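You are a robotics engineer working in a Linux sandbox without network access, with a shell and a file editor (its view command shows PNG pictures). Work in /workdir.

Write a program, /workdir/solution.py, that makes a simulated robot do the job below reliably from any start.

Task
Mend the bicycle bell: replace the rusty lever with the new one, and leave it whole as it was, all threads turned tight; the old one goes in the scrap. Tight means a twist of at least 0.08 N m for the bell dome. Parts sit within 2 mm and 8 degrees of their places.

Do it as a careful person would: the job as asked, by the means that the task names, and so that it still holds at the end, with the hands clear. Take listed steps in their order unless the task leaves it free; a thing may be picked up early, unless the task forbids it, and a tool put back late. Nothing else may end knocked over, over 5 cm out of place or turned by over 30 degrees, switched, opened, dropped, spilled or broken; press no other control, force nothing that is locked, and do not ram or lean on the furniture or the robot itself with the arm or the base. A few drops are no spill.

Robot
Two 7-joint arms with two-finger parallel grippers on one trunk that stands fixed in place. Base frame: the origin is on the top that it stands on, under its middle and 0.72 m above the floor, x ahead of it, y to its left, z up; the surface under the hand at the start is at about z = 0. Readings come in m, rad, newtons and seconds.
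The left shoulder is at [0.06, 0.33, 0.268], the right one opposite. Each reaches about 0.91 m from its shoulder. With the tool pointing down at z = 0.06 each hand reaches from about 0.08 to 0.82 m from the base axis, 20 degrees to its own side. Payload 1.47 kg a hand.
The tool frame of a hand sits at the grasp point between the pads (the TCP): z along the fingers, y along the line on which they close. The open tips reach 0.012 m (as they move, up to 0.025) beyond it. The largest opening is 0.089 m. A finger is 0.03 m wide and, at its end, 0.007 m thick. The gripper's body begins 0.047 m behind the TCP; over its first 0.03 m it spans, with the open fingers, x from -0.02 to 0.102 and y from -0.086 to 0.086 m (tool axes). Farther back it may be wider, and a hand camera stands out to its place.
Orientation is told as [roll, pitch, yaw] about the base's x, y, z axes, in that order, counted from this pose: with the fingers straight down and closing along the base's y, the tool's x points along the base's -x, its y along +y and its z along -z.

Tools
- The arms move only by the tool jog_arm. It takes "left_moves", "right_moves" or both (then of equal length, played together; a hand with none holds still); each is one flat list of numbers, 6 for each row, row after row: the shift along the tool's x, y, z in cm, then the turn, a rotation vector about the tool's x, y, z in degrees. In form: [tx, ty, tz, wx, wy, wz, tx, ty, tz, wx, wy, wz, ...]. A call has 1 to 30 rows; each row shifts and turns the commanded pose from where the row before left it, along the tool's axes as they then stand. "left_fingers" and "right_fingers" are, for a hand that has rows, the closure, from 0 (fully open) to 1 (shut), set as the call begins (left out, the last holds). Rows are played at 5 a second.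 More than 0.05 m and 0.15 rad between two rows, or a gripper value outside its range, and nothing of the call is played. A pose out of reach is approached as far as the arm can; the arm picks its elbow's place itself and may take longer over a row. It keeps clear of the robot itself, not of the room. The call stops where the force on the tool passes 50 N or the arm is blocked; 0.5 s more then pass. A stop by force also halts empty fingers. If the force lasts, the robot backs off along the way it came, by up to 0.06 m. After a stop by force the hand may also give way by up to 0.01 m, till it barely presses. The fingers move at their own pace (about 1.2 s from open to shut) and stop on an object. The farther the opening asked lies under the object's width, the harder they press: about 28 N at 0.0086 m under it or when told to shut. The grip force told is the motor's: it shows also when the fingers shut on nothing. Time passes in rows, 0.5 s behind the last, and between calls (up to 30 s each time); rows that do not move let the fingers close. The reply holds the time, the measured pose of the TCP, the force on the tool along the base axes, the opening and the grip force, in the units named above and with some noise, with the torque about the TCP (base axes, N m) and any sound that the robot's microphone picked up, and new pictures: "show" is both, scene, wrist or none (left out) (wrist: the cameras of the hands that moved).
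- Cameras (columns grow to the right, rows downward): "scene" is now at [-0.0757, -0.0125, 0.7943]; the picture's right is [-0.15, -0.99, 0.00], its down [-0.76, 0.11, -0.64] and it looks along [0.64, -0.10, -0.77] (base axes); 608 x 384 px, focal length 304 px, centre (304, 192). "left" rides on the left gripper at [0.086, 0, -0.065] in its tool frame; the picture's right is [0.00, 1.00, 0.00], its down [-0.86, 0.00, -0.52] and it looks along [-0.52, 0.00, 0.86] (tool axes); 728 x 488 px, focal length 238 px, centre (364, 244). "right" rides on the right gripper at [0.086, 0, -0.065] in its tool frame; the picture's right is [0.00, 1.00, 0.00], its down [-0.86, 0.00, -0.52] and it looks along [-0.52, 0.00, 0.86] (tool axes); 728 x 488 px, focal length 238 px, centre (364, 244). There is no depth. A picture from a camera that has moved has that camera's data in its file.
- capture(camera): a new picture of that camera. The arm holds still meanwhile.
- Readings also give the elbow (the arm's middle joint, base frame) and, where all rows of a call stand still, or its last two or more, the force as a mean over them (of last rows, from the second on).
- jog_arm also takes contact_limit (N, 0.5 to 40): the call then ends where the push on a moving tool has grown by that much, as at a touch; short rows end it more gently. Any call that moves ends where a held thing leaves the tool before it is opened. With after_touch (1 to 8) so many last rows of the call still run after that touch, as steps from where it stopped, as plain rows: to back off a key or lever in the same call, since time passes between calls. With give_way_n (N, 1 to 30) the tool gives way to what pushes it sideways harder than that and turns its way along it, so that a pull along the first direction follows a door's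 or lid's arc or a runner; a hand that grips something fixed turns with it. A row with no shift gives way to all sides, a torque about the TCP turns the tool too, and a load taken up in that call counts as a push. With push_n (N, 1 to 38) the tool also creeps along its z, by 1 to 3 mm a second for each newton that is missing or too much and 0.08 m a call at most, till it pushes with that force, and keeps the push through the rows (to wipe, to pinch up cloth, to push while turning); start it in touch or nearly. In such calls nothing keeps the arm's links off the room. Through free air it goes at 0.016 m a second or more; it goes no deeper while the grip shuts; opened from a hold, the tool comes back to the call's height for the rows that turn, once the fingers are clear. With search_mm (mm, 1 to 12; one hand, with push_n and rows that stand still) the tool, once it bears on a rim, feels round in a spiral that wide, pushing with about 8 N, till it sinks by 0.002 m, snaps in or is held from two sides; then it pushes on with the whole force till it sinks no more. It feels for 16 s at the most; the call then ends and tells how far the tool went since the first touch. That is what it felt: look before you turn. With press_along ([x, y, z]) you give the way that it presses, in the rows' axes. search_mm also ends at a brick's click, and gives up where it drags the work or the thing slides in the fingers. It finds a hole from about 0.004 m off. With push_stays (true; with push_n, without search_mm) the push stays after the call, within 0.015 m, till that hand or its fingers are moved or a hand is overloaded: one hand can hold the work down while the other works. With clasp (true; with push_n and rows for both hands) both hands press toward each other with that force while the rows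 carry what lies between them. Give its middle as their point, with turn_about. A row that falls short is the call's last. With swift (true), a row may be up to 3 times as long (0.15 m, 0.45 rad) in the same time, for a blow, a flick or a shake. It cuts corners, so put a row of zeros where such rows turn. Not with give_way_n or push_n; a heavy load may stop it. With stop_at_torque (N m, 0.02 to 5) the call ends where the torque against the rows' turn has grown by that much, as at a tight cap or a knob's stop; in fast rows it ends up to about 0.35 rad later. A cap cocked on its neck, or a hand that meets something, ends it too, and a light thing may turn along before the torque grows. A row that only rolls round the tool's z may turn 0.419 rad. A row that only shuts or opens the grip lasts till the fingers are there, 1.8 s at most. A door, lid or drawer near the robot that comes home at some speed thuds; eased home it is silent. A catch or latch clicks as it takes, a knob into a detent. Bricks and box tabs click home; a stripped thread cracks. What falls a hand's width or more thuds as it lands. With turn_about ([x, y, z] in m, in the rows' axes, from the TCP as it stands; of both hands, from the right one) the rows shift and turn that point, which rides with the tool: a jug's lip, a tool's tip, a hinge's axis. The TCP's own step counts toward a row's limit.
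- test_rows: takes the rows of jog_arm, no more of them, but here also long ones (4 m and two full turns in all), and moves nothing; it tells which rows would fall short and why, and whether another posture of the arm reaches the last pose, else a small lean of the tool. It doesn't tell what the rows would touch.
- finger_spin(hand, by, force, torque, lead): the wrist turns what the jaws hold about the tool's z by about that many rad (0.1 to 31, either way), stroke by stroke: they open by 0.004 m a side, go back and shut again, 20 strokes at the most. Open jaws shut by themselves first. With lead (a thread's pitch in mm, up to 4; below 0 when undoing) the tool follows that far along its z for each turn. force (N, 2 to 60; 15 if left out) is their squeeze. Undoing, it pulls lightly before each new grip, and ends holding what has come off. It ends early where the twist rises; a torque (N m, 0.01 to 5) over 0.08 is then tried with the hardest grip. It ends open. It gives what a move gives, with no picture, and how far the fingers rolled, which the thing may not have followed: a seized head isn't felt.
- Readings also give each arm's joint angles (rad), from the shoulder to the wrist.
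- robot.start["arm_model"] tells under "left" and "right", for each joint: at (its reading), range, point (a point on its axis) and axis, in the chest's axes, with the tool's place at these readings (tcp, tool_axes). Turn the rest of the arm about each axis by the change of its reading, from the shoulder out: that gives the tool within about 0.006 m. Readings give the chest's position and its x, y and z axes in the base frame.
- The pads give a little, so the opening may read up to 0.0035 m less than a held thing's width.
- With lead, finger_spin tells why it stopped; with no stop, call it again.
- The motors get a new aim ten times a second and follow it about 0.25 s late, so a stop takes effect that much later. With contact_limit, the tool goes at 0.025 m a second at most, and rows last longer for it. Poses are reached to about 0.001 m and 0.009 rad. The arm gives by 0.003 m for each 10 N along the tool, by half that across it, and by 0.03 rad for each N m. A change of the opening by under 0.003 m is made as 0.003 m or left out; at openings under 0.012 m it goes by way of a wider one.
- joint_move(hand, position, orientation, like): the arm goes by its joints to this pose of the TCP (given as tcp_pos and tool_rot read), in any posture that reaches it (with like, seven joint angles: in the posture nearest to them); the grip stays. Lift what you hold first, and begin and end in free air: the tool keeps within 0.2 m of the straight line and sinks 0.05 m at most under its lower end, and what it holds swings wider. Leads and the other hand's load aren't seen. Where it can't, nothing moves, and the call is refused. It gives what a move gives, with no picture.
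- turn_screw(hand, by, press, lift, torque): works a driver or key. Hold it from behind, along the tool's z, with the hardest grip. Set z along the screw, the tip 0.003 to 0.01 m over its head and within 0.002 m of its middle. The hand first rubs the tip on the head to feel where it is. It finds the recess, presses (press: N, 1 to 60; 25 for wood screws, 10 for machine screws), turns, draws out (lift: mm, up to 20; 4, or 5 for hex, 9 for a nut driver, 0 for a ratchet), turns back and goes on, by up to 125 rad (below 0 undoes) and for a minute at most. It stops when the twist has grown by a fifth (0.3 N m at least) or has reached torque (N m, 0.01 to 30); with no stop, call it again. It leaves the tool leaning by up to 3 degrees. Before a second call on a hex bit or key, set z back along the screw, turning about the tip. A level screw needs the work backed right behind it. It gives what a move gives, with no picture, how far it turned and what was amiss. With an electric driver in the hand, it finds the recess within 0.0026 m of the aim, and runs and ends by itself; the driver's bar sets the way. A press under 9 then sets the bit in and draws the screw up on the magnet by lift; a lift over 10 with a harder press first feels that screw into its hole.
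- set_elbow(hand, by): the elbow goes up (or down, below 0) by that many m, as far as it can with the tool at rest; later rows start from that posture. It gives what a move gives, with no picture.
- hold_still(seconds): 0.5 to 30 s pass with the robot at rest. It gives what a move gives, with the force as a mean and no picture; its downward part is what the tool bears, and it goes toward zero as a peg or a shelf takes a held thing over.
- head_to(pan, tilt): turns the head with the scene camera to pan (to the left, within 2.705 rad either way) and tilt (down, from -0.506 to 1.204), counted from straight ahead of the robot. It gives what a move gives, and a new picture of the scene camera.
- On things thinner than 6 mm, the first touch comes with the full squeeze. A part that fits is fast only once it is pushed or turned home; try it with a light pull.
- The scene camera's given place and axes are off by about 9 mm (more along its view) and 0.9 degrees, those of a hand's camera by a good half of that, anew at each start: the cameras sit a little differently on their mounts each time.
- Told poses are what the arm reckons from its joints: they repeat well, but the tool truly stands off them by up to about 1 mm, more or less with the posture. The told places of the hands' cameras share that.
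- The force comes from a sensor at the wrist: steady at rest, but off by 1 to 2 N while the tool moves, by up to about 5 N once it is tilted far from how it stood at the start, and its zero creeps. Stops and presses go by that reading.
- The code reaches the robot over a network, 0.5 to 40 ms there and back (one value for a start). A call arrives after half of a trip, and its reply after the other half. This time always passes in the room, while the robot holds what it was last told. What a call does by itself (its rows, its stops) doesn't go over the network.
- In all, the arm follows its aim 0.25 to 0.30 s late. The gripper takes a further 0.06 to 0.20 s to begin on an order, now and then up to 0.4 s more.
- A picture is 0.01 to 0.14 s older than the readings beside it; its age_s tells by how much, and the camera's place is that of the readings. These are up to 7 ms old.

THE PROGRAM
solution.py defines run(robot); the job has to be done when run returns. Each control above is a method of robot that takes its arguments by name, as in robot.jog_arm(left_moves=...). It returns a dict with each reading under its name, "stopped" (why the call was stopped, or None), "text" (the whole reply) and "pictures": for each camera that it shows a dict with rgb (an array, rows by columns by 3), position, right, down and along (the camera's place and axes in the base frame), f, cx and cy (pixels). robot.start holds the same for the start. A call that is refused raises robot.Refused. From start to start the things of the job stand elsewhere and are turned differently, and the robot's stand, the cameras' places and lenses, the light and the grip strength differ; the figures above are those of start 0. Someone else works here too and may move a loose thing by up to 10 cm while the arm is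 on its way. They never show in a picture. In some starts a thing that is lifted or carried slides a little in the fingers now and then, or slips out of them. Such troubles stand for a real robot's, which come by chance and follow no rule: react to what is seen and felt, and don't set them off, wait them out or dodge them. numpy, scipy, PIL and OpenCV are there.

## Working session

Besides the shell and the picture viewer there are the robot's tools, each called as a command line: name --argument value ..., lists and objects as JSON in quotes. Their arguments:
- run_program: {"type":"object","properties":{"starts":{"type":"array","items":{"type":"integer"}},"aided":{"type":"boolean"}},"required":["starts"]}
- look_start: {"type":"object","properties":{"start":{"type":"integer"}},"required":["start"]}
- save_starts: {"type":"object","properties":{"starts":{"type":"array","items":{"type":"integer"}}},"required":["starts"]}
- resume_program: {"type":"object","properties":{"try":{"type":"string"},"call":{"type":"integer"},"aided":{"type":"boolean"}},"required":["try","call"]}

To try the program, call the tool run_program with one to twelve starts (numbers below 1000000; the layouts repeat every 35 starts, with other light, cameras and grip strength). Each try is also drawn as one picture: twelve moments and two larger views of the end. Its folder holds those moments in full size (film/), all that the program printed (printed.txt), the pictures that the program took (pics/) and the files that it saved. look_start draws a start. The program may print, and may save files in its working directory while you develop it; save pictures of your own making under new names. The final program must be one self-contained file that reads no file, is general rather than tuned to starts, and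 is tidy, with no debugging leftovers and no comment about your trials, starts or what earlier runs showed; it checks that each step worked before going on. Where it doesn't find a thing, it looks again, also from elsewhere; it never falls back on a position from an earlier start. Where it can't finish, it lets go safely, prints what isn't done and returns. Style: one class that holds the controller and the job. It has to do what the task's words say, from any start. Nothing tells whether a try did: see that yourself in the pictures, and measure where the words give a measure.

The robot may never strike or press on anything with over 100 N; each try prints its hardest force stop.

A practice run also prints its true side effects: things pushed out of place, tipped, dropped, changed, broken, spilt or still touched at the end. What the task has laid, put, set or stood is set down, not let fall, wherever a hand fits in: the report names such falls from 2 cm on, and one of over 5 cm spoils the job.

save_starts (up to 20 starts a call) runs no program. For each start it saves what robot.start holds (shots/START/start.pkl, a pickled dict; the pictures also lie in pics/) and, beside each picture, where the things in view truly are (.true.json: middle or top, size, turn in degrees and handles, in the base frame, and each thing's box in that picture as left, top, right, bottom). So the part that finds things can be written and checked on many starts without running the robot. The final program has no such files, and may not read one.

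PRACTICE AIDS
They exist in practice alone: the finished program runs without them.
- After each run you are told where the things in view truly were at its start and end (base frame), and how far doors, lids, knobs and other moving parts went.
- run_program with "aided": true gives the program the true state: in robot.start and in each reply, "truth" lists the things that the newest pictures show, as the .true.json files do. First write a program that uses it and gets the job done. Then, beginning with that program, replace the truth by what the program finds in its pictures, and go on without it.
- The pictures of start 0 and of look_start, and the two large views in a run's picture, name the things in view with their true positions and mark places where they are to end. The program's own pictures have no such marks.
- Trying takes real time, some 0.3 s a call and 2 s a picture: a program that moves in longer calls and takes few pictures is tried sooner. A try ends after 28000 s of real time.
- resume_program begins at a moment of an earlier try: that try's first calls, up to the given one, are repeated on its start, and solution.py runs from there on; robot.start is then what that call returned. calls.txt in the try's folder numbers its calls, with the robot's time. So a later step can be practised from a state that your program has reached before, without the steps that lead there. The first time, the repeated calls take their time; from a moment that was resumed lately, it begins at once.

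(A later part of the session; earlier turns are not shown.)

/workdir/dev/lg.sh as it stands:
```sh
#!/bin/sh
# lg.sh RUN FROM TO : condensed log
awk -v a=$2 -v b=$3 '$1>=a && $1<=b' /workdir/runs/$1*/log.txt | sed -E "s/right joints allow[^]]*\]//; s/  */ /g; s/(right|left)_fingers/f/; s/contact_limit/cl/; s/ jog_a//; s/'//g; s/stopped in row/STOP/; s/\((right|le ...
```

```bash
cd /workdir && dev/lg.sh 021_start1 80 90 260 | head -30; echo ------; dev/lg.sh 021_start9 155 172 230 | head -40; echo -----; dev/lg.sh 021_start5 152 166 230 | head -50
```

```text
 80 120.2 . r 5 {f: 0.24} (278.9 -299.9 96.5 y114.8 t0.1) F [ 0.3 -0.1 -0.1] Tz 0.0 w68.0 el 23 
 81 120.9 . r 1 (280.4 -299.5 96.6 y115.1 t0.2) F [ 0.2 -0.1 0. ] Tz -0.01 w68.0 el 21 
 82 123.1 . r 5 {f: 0.47} (279.9 -300.4 96.4 y-155.1 t0.1) F [-1.9 1.9 0.5] Tz -0.01 w57.6 el 42 
 83 123.1 MOVED bell dome [0.28, -0.3, 0.086] -90.0 0 -> [0.28, -0.3, 0.09] -90.0 0
 83 124.5 . r 4 {cl: 2.5} (280.1 -300.3 100.3 y-155.1 t0.2) F [ 0.1 -0.2 -0.5] Tz -0.01 w57.6 el 42 
 84 126.4 . r 7 {cl: 10} (280.1 -300.3 134.7 y-155.1 t0.2) F [ 0.2 0.1 -0.7] Tz -0.01 w57.6 el 45 TRUE [0.28, -0.3, 0.124] y-90.0 t0
 84 126.4 LAY_DOWN
 86 128.7 . r 8 (334.1 -298.4 135.0 y-106.3 t0.1) F [ 0.1 -0.1 -0.5] Tz -0.01 w57.6 el 75 TRUE [0.335, -0.298, 0.124] y-41.0 t0
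 87 130.7 . r 8 (380.3 -299.7 85.3 y-65.5 t0.3) F [ 0.3 -0.1 -0.3] Tz -0.01 w46.7 el 62 heard: thud STOP 8 : the held thing left the tool; the commanded pose is now the measured one TRUE [0.365, -0.309, 0.013] y3.0 t0
 87 130.7 RAISE lay_down the hand did not get to where it was sent
 87 130.7 RAISE set_aside the hand did not get to where it was sent
 87 130.7 CRASH Traceback (most recent call last):
 87 130.7 END real 145 s cpu 8
------
 155 224.7 . r 4 (168.5 -291.0 92.8 y73.2 t29.3) F [ 1.4 0.6 -0.9] Tz 0.06 w7.3 el 65 TRUE [0.157, -0.31, 0.062] y-176.0 t12
 155 224.7 -> pick True
 155 224.7 LAY_DOWN
 157 227.8 . r 13 (166.0 -42.1 90.3 y118.3 t29.9) F [ 0.2 -0.4 -0.2] Tz 0.02 w7.3 el 9 TRUE [0.171, -0.064, 0.06] y-131.0 t11
 158 227.8 look v16
 158 227.8 MEASURE_LOAD
 158 227.8 fit new lever v16 share 0.71 (180.5 -68.4 57.6 y118.5 t0.4) moved [1.4 -0.4 -0.0 -0.0 -0.1 0.7] TRUE [0.171, -0.064, 0.06] y-131.0 t11
 158 227.8 fit new lever v16 share 0.61 (180.5 -68.9 57.6 y117.9 t0.5) moved [4.0 -0.2 -0.0 0.0 0.1 0.2] TRUE [0.171, -0.064, 0.06] y-131.0 t11
 158 227.8 fit new lever v16 share 0.73 (180.6 -68.2 57.6 y118.3 t0.4) moved [-1.4 -0.6 -0.0 -0.0 -0.1 0.6] TRUE [0.171, -0.064, 0.06] y-131.0 t11
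 158 227.8 -> measure_load True
 158 227.8 held vs grip [0.8 -0.6 -0.2 0.2 0.2 0.1]
 159 228.9 . r 2 (165.4 -45.0 62.1 y117.5 t29.8) F [ 0.4 -0.5 -0.4] Tz 0.01 w7.3 el 24 TRUE [0.17, -0.067, 0.032] y-132.0 t12
 160 230.7 . r 5 {cl: 4} (166.0 -43.0 41.5 y117.5 t29.7) F [-0.3 -0.5 -0.4] Tz 0.05 w7.3 el 38 STOP 5 : F changed by as much as was asked; the commanded pose now lies on the rows line, as far along as the tool got TRUE [0.17, -0.0
 161 231.8 . r 3 (165.6 -44.1 102.4 y117.5 t29.7) F [ 0.3 -0.1 -0.1] Tz 0.01 w7.3 el 2 TRUE [0.17, -0.066, 0.073] y-132.0 t8
 161 231.8 LAY_DOWN
 163 233.6 . r 6 (246.2 -3.3 91.8 y117.5 t29.8) F [-0.1 -0.5 -0.1] Tz 0.04 w7.3 el 36 TRUE [0.25, -0.026, 0.063] y-132.0 t8
 164 233.6 look v17
 164 233.6 MEASURE_LOAD
 164 233.6 fit new lever v17 share 0.83 (260.3 -30.2 59.0 y117.2 t0.1) moved [-0.6 0.8 -0.1 0.0 0.1 -0.6] TRUE [0.25, -0.026, 0.063] y-132.0 t8
 164 233.6 fit new lever v17 share 0.83 (260.3 -30.3 59.0 y117.1 t0.2) moved [2.4 0.8 -0.1 0.0 0.1 -0.6] TRUE [0.25, -0.026, 0.063] y-132.0 t8
 164 233.6 fit new lever v17 share 0.68 (260.5 -29.3 59.0 y117.4 t0.1) moved [-2.8 0.1 -0.0 -0.0 -0.1 -0.3] TRUE [0.25, -0.026, 0.063] y-132.0 t8
 164 233.6 -> measure_load True
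 164 233.6 held vs grip [0.2 0.2 -0.2 0.2 0.3 -0.5]
 165 234.7 . r 2 (245.0 -3.6 62.1 y118.0 t29.8) F [-0.1 -0.5 0. ] Tz 0.04 w7.3 el 48 TRUE [0.249, -0.026, 0.033] y-132.0 t8
 166 236.5 . r 5 {cl: 4} (245.6 -3.4 39.8 y118.6 t29.3) F [-0.1 -0.4 -0.3] Tz 0.04 w7.3 el 54 STOP 5 : F changed by as much as was asked; the commanded pose now lies on the rows line, as far along as the tool got TRUE [0.25, -0.02
 167 237.6 . r 3 (245.3 -4.1 100.3 y118.6 t29.3) F [-0.1 -0.3 -0.7] Tz 0.03 w7.3 el 32 TRUE [0.25, -0.026, 0.072] y-132.0 t7
 167 237.6 LAY_DOWN
 169 241.6 . r 16 (368.4 -87.5 370.3 y150.7 t19.2) F [-0.3 -0.5 -0.3] Tz 0.03 w6.9 el 4 TRUE [0.366, -0.107, 0.337] y-105.0 t38
 170 245.2 . r 15 (475.1 -465.1 370.6 y-134.0 t20.8) F [0.4 0. 0.3] Tz 0.03 w6.9 el 5 TRUE [0.479, -0.454, 0.334] y-21.0 t34
 171 247.9 . r 15 (421.2 -598.9 202.8 y-106.7 t29.7) F [0.2 0.2 0.4] Tz 0.02 w0.0 el 24 heard: thud STOP 12 : the held thing left the tool; the commanded pose is now the measured one TRUE [0.399, -0.565, 0.007] y158.0 t0
 171 247.9 RAISE lay_down the new lever slipped out of the fingers
 171 247.9 RAISE lay_down the new lever slipped out of the fingers
 171 247.9 RAISE lay_down the new lever slipped out of the fingers
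 171 247.9 RAISE fetch the new lever slipped out of the fingers
 171 247.9 RAISE take the new lever slipped out of the fingers
 171 247.9 RAISE install the new lever slipped out of the fingers
 171 247.9 CRASH Traceback (most recent call last):
 171 247.9 END real 256 s cpu 12
-----
 152 227.1 . r 1 {f: 1.0} (579.9 -178.3 29.1 y37.7 t0.4) F [0.3 0. 0.2] Tz 0.0 w7.3 el 31 
 153 228.3 . r 3 (579.6 -178.3 89.6 y37.7 t0.3) F [ 0.4 -0.3 -0.4] Tz -0.02 w7.3 el 28 TRUE [0.558, -0.186, 0.068] y148.0 t0
 153 228.3 -> pick True
 154 228.3 look v16
 154 228.3 MEASURE_LOAD
 154 228.3 fit new lever v16 share 0.87 (555.6 -196.9 60.2 y37.6 t0.2) moved [-0.1 -0.1 -0.0 0.1 -0.2 -0.1] TRUE [0.558, -0.186, 0.068] y148.0 t0
 154 228.3 fit new lever v16 share 0.83 (555.5 -196.9 60.2 y37.6 t0.2) moved [2.8 -0.1 -0.0 0.0 -0.2 -0.2] TRUE [0.558, -0.186, 0.068] y148.0 t0
 154 228.3 fit new lever v16 share 0.85 (555.7 -196.8 60.1 y37.8 t0.1) moved [-3.0 -0.1 -0.1 -0.0 -0.1 0.0] TRUE [0.558, -0.186, 0.068] y148.0 t0
 154 228.3 -> measure_load True
 154 228.3 held vs grip [-0.5 -0.1 0.4 -0.2 0.0 -0.1]
 156 231.4 . r 11 (565.2 -156.9 129.1 y103.8 t0.1) F [ 0.2 -0.1 -0.6] Tz 0.0 w6.7 el 9 TRUE [0.564, -0.18, 0.107] y-146.0 t0
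 157 234.2 . r 11 (546.9 -135.4 130.1 y-176.0 t0.3) F [ 0.4 -0.3 -0.5] Tz 0.0 w6.7 el 7 TRUE [0.569, -0.14, 0.108] y-66.0 t1
 158 236.8 . r 10 (530.5 -116.3 130.1 y-110.3 t0.3) F [ 0.8 -0.2 -0.2] Tz 0.0 w6.7 el 17 TRUE [0.544, -0.098, 0.105] y0.0 t5
 159 236.8 look v17
 159 236.8 MEASURE_LOAD
 159 236.8 fit new lever v17 share 0.79 (542.0 -85.5 100.8 y-110.1 t0.6) moved [-2.4 0.1 -0.0 -0.2 -0.7 0.3] TRUE [0.544, -0.098, 0.105] y0.0 t5
 159 236.8 fit new lever v17 share 0.81 (542.1 -85.4 100.8 y-110.1 t0.6) moved [0.5 0.1 -0.0 -0.2 -0.7 0.3] TRUE [0.544, -0.098, 0.105] y0.0 t5
 159 236.8 fit new lever v17 share 0.24 (540.4 -89.1 100.7 y-110.3 t0.2) moved [-1.5 -0.2 -0.1 0.0 0.1 0.1] TRUE [0.544, -0.098, 0.105] y0.0 t5
 159 236.8 -> measure_load True
 159 236.8 held vs grip [-3.0 -0.0 0.4 -0.4 -0.6 0.2]
 159 236.8 fit base v17 share 0.89 (550.1 -70.7 -0.3 y-0.1 t0.0) moved [-0.0 -0.0 0.0 0.0 0.0 0.0] 
 159 236.8 SLIP_ON new lever
 160 238.7 . r 5 (529.3 -118.5 108.3 y-110.4 t0.8) F [-0.1 0. -0.4] Tz -0.01 w6.7 el 19 TRUE [0.543, -0.1, 0.083] y0.0 t4
 161 239.9 . r 15 {cl: 1.5} (529.3 -118.0 107.1 y-110.3 t0.9) F [0.7 0.9 0.3] Tz 0.01 w6.7 el 19 STOP 4 : F changed by as much as was asked; the commanded pose now lies on the rows line, as far along as the tool got TRUE [0.543, -
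 162 243.9 . r 17 {push_n: 4, give_way_n: 1} (529.6 -116.9 98.7 y-110.1 t2.3) F [ 0.9 -0.8 1.9] Tz -0.03 w6.7 el 19 TRUE [0.544, -0.098, 0.074] y0.0 t3
 163 246.8 . r 11 {push_n: 4, give_way_n: 1} (529.8 -116.8 98.5 y-110.0 t2.3) F [-0.3 -1. 4. ] Tz 0.01 w6.7 el 19 TRUE [0.544, -0.098, 0.074] y0.0 t3
 164 263.6 . r 5 {push_n: 5, search_mm: 3} (529.7 -117.5 96.3 y-110.9 t2.1) F [-0.9 1.4 5.1] Tz 0.05 w7.3 el 20 the right tool went since the first touch: [0.0, -0.0008, -0.002] TRUE [0.544, -0.098, 0.073] y-1.0 t0
 165 265.9 . r 9 {push_n: 4, give_way_n: 1} (529.6 -117.4 96.3 y-111.0 t2.0) F [0.2 0.3 4.7] Tz 0.02 w7.3 el 20 TRUE [0.544, -0.098, 0.073] y-1.0 t0
 165 265.9 -> slip_on False
 165 265.9 seat error [-2.3 0.0 2.5 -0.3 1.4 -0.7]
 165 265.9 RAISE install the new lever does not go onto its pin
 165 265.9 CRASH Traceback (most recent call last):
 165 265.9 END real 282 s cpu 10
```

```bash
cd /workdir && dev/lg.sh 021_start7 36 62 150 | head -34; echo ...;  dev/lg.sh 021_start7 148 156 150 | head -12; echo; grep -E "MOVED|leant|thud|crack" runs/021_start27/log.txt runs/021_start2/log.txt | sed -E 's/  */ /g' | cut -c1-250 | head -20
```

```text
 37 58.4 . r 3 {f: 0.24} (554.4 -66.0 156.4 y-109.7 t0.3) F [-0.7 -0.3 -0.2] Tz 0.0 w58.5 el 3 
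 38 59.3 . r 2 (556.1 -64.9 126.5 y-109.7 t0.3) F [-0.4 -0.4 0.1] Tz 0.0 w67.6 el 4 
 38 59.3 CLOSE_ON dome
 39 61.2 . r 7 {cl: 4, f: 0.24} (555.4 -65.5 95.0 y-110.2 t0.4) F [-0.5 -0.3 0. ] Tz 0.01 w67.6 el 4 
 40 62.4 . r 1 {f: 0.47} (552.8 -63.7 95.0 y-109.9 t0.4) F [-5.3 0.5 1.8] Tz 0.03 w57.4 el 3 
 40 62.4 UNSCREW
 41 64.3 . r 3 {f: 0.24} (555.1 -64.7 95.2 y-155.4 t0.3) F [-0.8 0.3 0. ] Tz 0.0 w68.4 el 16 
 42 65.1 . r 1 (555.6 -66.3 96.2 y-154.5 t0.3) F [-0.5 -0.3 -0.3] Tz 0.0 w68.4 el 16 
 43 67.2 . r 5 {f: 0.47} (548.0 -64.4 96.0 y-64.0 t1.2) F [-16. -4.4 7.3] Tz -0.12 w57.8 el 16 
 44 68.4 . r 4 {cl: 2.5} (547.9 -64.5 96.0 y-63.7 t1.2) F [-0.6 -1.6 0.1] Tz 0.02 w57.8 el 16 STOP 3 : F changed by as much as was asked; the commande
 45 70.1 . r 5 {f: 0.24} (548.0 -65.4 95.8 y-155.4 t1.2) F [ 0.8 -3. -0.3] Tz 0.02 w68.4 el 10 
 46 70.9 . r 1 (554.8 -64.1 95.7 y-154.3 t0.3) F [-0.4 -0.3 0.1] Tz 0.01 w68.0 el 10 
 47 72.8 . r 5 {f: 0.47} (548.5 -65.4 95.4 y-64.4 t1.1) F [-14.9 -6.8 6.4] Tz -0.1 w56.2 el 16 
 48 74.2 . r 4 {cl: 2.5} (548.4 -65.4 95.4 y-64.2 t1.1) F [-1. -1.3 0. ] Tz 0.02 w56.2 el 16 STOP 4 : F changed by as much as was asked; the commanded
 49 76.1 . r 5 {f: 0.24} (548.4 -66.3 95.3 y-155.3 t1.0) F [-0.9 -0.5 -0.4] Tz 0.0 w67.6 el 9 
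 50 76.8 . r 1 (555.2 -64.7 95.6 y-154.7 t0.4) F [-0.4 -0.4 0. ] Tz 0.0 w67.6 el 9 
 51 79.0 . r 5 {f: 0.47} (547.7 -63.6 95.9 y-64.3 t1.1) F [-17.4 -4.8 7.2] Tz -0.14 w55.9 el 17 
 52 80.1 . r 4 {cl: 2.5} (547.6 -63.7 95.9 y-63.9 t1.1) F [-1.3 -1.2 0.1] Tz 0.01 w55.9 el 17 STOP 3 : F changed by as much as was asked; the commande
 53 82.0 . r 5 {f: 0.24} (548.3 -64.6 95.7 y-155.5 t1.4) F [ 0.2 -2.1 0.2] Tz -0.01 w68.0 el 9 
 54 82.8 . r 1 (554.3 -63.9 96.9 y-154.6 t0.3) F [-0.8 -0.3 0. ] Tz 0.0 w67.6 el 8 
 55 84.9 . r 5 {f: 0.47} (547.4 -63.7 96.2 y-64.0 t0.7) F [-17. -5.2 7.6] Tz -0.15 w55.9 el 18 
 56 86.4 . r 4 {cl: 2.5} (547.2 -63.8 96.2 y-63.8 t0.7) F [-1.1 -1.2 0.5] Tz 0.01 w55.9 el 18 STOP 4 : F changed by as much as was asked; the commande
 57 88.3 . r 5 {f: 0.24} (548.5 -65.3 96.1 y-155.5 t0.7) F [ 0.9 -3.1 0.5] Tz 0.02 w68.0 el 7 
 58 89.0 . r 1 (553.7 -63.1 96.1 y-154.3 t0.4) F [-0.6 -0.8 0. ] Tz 0.0 w67.6 el 8 
 59 91.2 . r 5 {f: 0.47} (547.7 -63.6 96.8 y-64.0 t1.1) F [-15. -5.4 7.9] Tz -0.12 w57.8 el 19 
 60 92.6 . r 4 {cl: 2.5} (547.7 -63.7 96.8 y-63.8 t1.2) F [-0.5 -1.2 0.3] Tz 0.03 w57.8 el 19 STOP 4 : F changed by as much as was asked; the commande
 61 94.3 . r 5 {f: 0.24} (548.1 -65.0 96.2 y-155.5 t1.2) F [ 0. -2.9 0.1] Tz 0.0 w68.0 el 7 
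 62 95.0 . r 1 (554.6 -63.9 96.7 y-154.3 t0.3) F [-0.4 -0.5 0.1] Tz 0.0 w67.6 el 6 
...
 148 225.2 . r 4 {cl: 2.5} (547.1 -63.2 93.8 y-64.1 t0.7) F [-1.3 -0.9 0.2] Tz 0.01 w56.6 el 50 STOP 3 : F changed by as much as was asked; the comman
 149 226.9 . r 5 {f: 0.24} (548.0 -64.4 93.6 y-155.4 t0.6) F [ 0. -2.4 -0.6] Tz 0.0 w68.4 el 19 
 150 227.7 . r 1 (553.6 -63.9 95.7 y-154.7 t0.1) F [-0.9 -0.2 -0.2] Tz 0.01 w68.0 el 20 
 151 229.8 . r 5 {f: 0.47} (548.1 -63.7 96.5 y-64.3 t1.0) F [-16.3 -4.7 7.7] Tz -0.13 w55.9 el 50 
 152 231.1 . r 4 {cl: 2.5} (547.9 -63.8 96.5 y-64.3 t1.0) F [-1.7 -0.7 0.1] Tz -0.01 w55.9 el 51 STOP 4 : F changed by as much as was asked; the comma
 153 233.0 . r 5 {f: 0.24} (548.0 -65.2 96.5 y-155.3 t1.2) F [ 0.4 -2.6 -0.5] Tz 0.01 w68.0 el 19 
 154 233.7 . r 1 (555.4 -64.1 95.5 y-154.5 t0.3) F [-1. -0.3 -0.3] Tz 0.0 w67.6 el 19 
 155 235.9 . r 5 {f: 0.47} (539.2 -47.4 96.1 y-64.1 t1.3) F [-24.7 14.4 5.3] Tz -0.81 w52.4 el 52 
 155 235.9 RAISE unscrew the fingers do not hold the dome
 155 235.9 RAISE take the fingers do not hold the dome
 155 235.9 RAISE set_aside the fingers do not hold the dome
 155 235.9 CRASH Traceback (most recent call last):

runs/021_start27/log.txt: 132 194.0 MOVED leaflet [0.212, 0.237, 0.133] 43.0 0 -> [0.216, 0.234, 0.133] 44.0 0
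runs/021_start27/log.txt: 133 197.0 MOVED leaflet [0.216, 0.234, 0.133] 44.0 0 -> [0.224, 0.23, 0.133] 45.0 0
runs/021_start27/log.txt: 143 211.8 MOVED leaflet [0.224, 0.23, 0.133] 45.0 0 -> [-0.072, 0.496, 0.133] -135.0 0
runs/021_start27/log.txt: 145 215.7 MOVED leaflet [-0.072, 0.496, 0.133] -135.0 0 -> [0.228, 0.228, 0.133] 46.0 0
runs/021_start27/log.txt: 145 215.7 MOVED leaflet [0.228, 0.228, 0.133] 46.0 0 -> [-0.072, 0.496, 0.133] -135.0 0
runs/021_start27/log.txt: 146 219.3 MOVED leaflet [-0.072, 0.496, 0.133] -135.0 0 -> [0.228, 0.228, 0.133] 46.0 0
runs/021_start27/log.txt: 146 219.3 MOVED leaflet [0.228, 0.228, 0.133] 46.0 0 -> [-0.072, 0.496, 0.133] -135.0 0
runs/021_start27/log.txt: 147 219.3 MOVED leaflet [-0.072, 0.496, 0.133] -135.0 0 -> [0.228, 0.228, 0.133] 46.0 0
runs/021_start27/log.txt: 147 219.3 MOVED leaflet [0.228, 0.228, 0.133] 46.0 0 -> [-0.072, 0.496, 0.133] -135.0 0
runs/021_start27/log.txt: 148 220.8 MOVED leaflet [-0.072, 0.496, 0.133] -135.0 0 -> [0.228, 0.228, 0.133] 46.0 0
runs/021_start27/log.txt: 148 220.8 MOVED leaflet [0.228, 0.228, 0.133] 46.0 0 -> [-0.072, 0.496, 0.133] -135.0 0
runs/021_start27/log.txt: 149 220.8 MOVED leaflet [-0.072, 0.496, 0.133] -135.0 0 -> [0.228, 0.228, 0.133] 46.0 0
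runs/021_start27/log.txt: 149 220.8 MOVED leaflet [0.228, 0.228, 0.133] 46.0 0 -> [-0.072, 0.496, 0.133] -135.0 0
runs/021_start27/log.txt: 150 220.8 MOVED leaflet [-0.072, 0.496, 0.133] -135.0 0 -> [0.228, 0.228, 0.133] 46.0 0
runs/021_start27/log.txt: 150 220.8 MOVED leaflet [0.228, 0.228, 0.133] 46.0 0 -> [-0.072, 0.496, 0.133] -135.0 0
runs/021_start27/log.txt: 151 224.5 MOVED leaflet [-0.072, 0.496, 0.133] -135.0 0 -> [0.228, 0.228, 0.133] 46.0 0
runs/021_start27/log.txt: 151 224.5 MOVED leaflet [0.228, 0.228, 0.133] 46.0 0 -> [-0.072, 0.496, 0.133] -135.0 0
runs/021_start27/log.txt: 152 224.5 MOVED leaflet [-0.072, 0.496, 0.133] -135.0 0 -> [0.228, 0.228, 0.133] 46.0 0
runs/021_start27/log.txt: 152 224.5 MOVED leaflet [0.228, 0.228, 0.133] 46.0 0 -> [-0.072, 0.496, 0.133] -135.0 0
runs/021_start27/log.txt: 153 224.5 MOVED leaflet [-0.072, 0.496, 0.133] -135.0 0 -> [0.228, 0.228, 0.133] 46.0 0
```

```bash
cd /workdir; ls; cat build.sh; wc -l src/*
```

```text
build.sh
dev
pics
runs
shots
solution.py
src
start0
view
#!/bin/sh
cd /workdir; cat src/a_geometry.py src/b_vision.py src/c_robot.py src/d_job.py > solution.py
[ "$1" = dev ] && cat dev/debug.py >> solution.py
[ -n "$2" ] && cat "$2" >> solution.py
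python3 -m pyflakes solution.py 2>/dev/null; python3 -c "import ast;ast.parse(open('solution.py').read())"; wc -l solution.py
  189 src/a_geometry.py
  252 src/b_vision.py
  148 src/c_robot.py
  615 src/d_job.py
 1204 total
```

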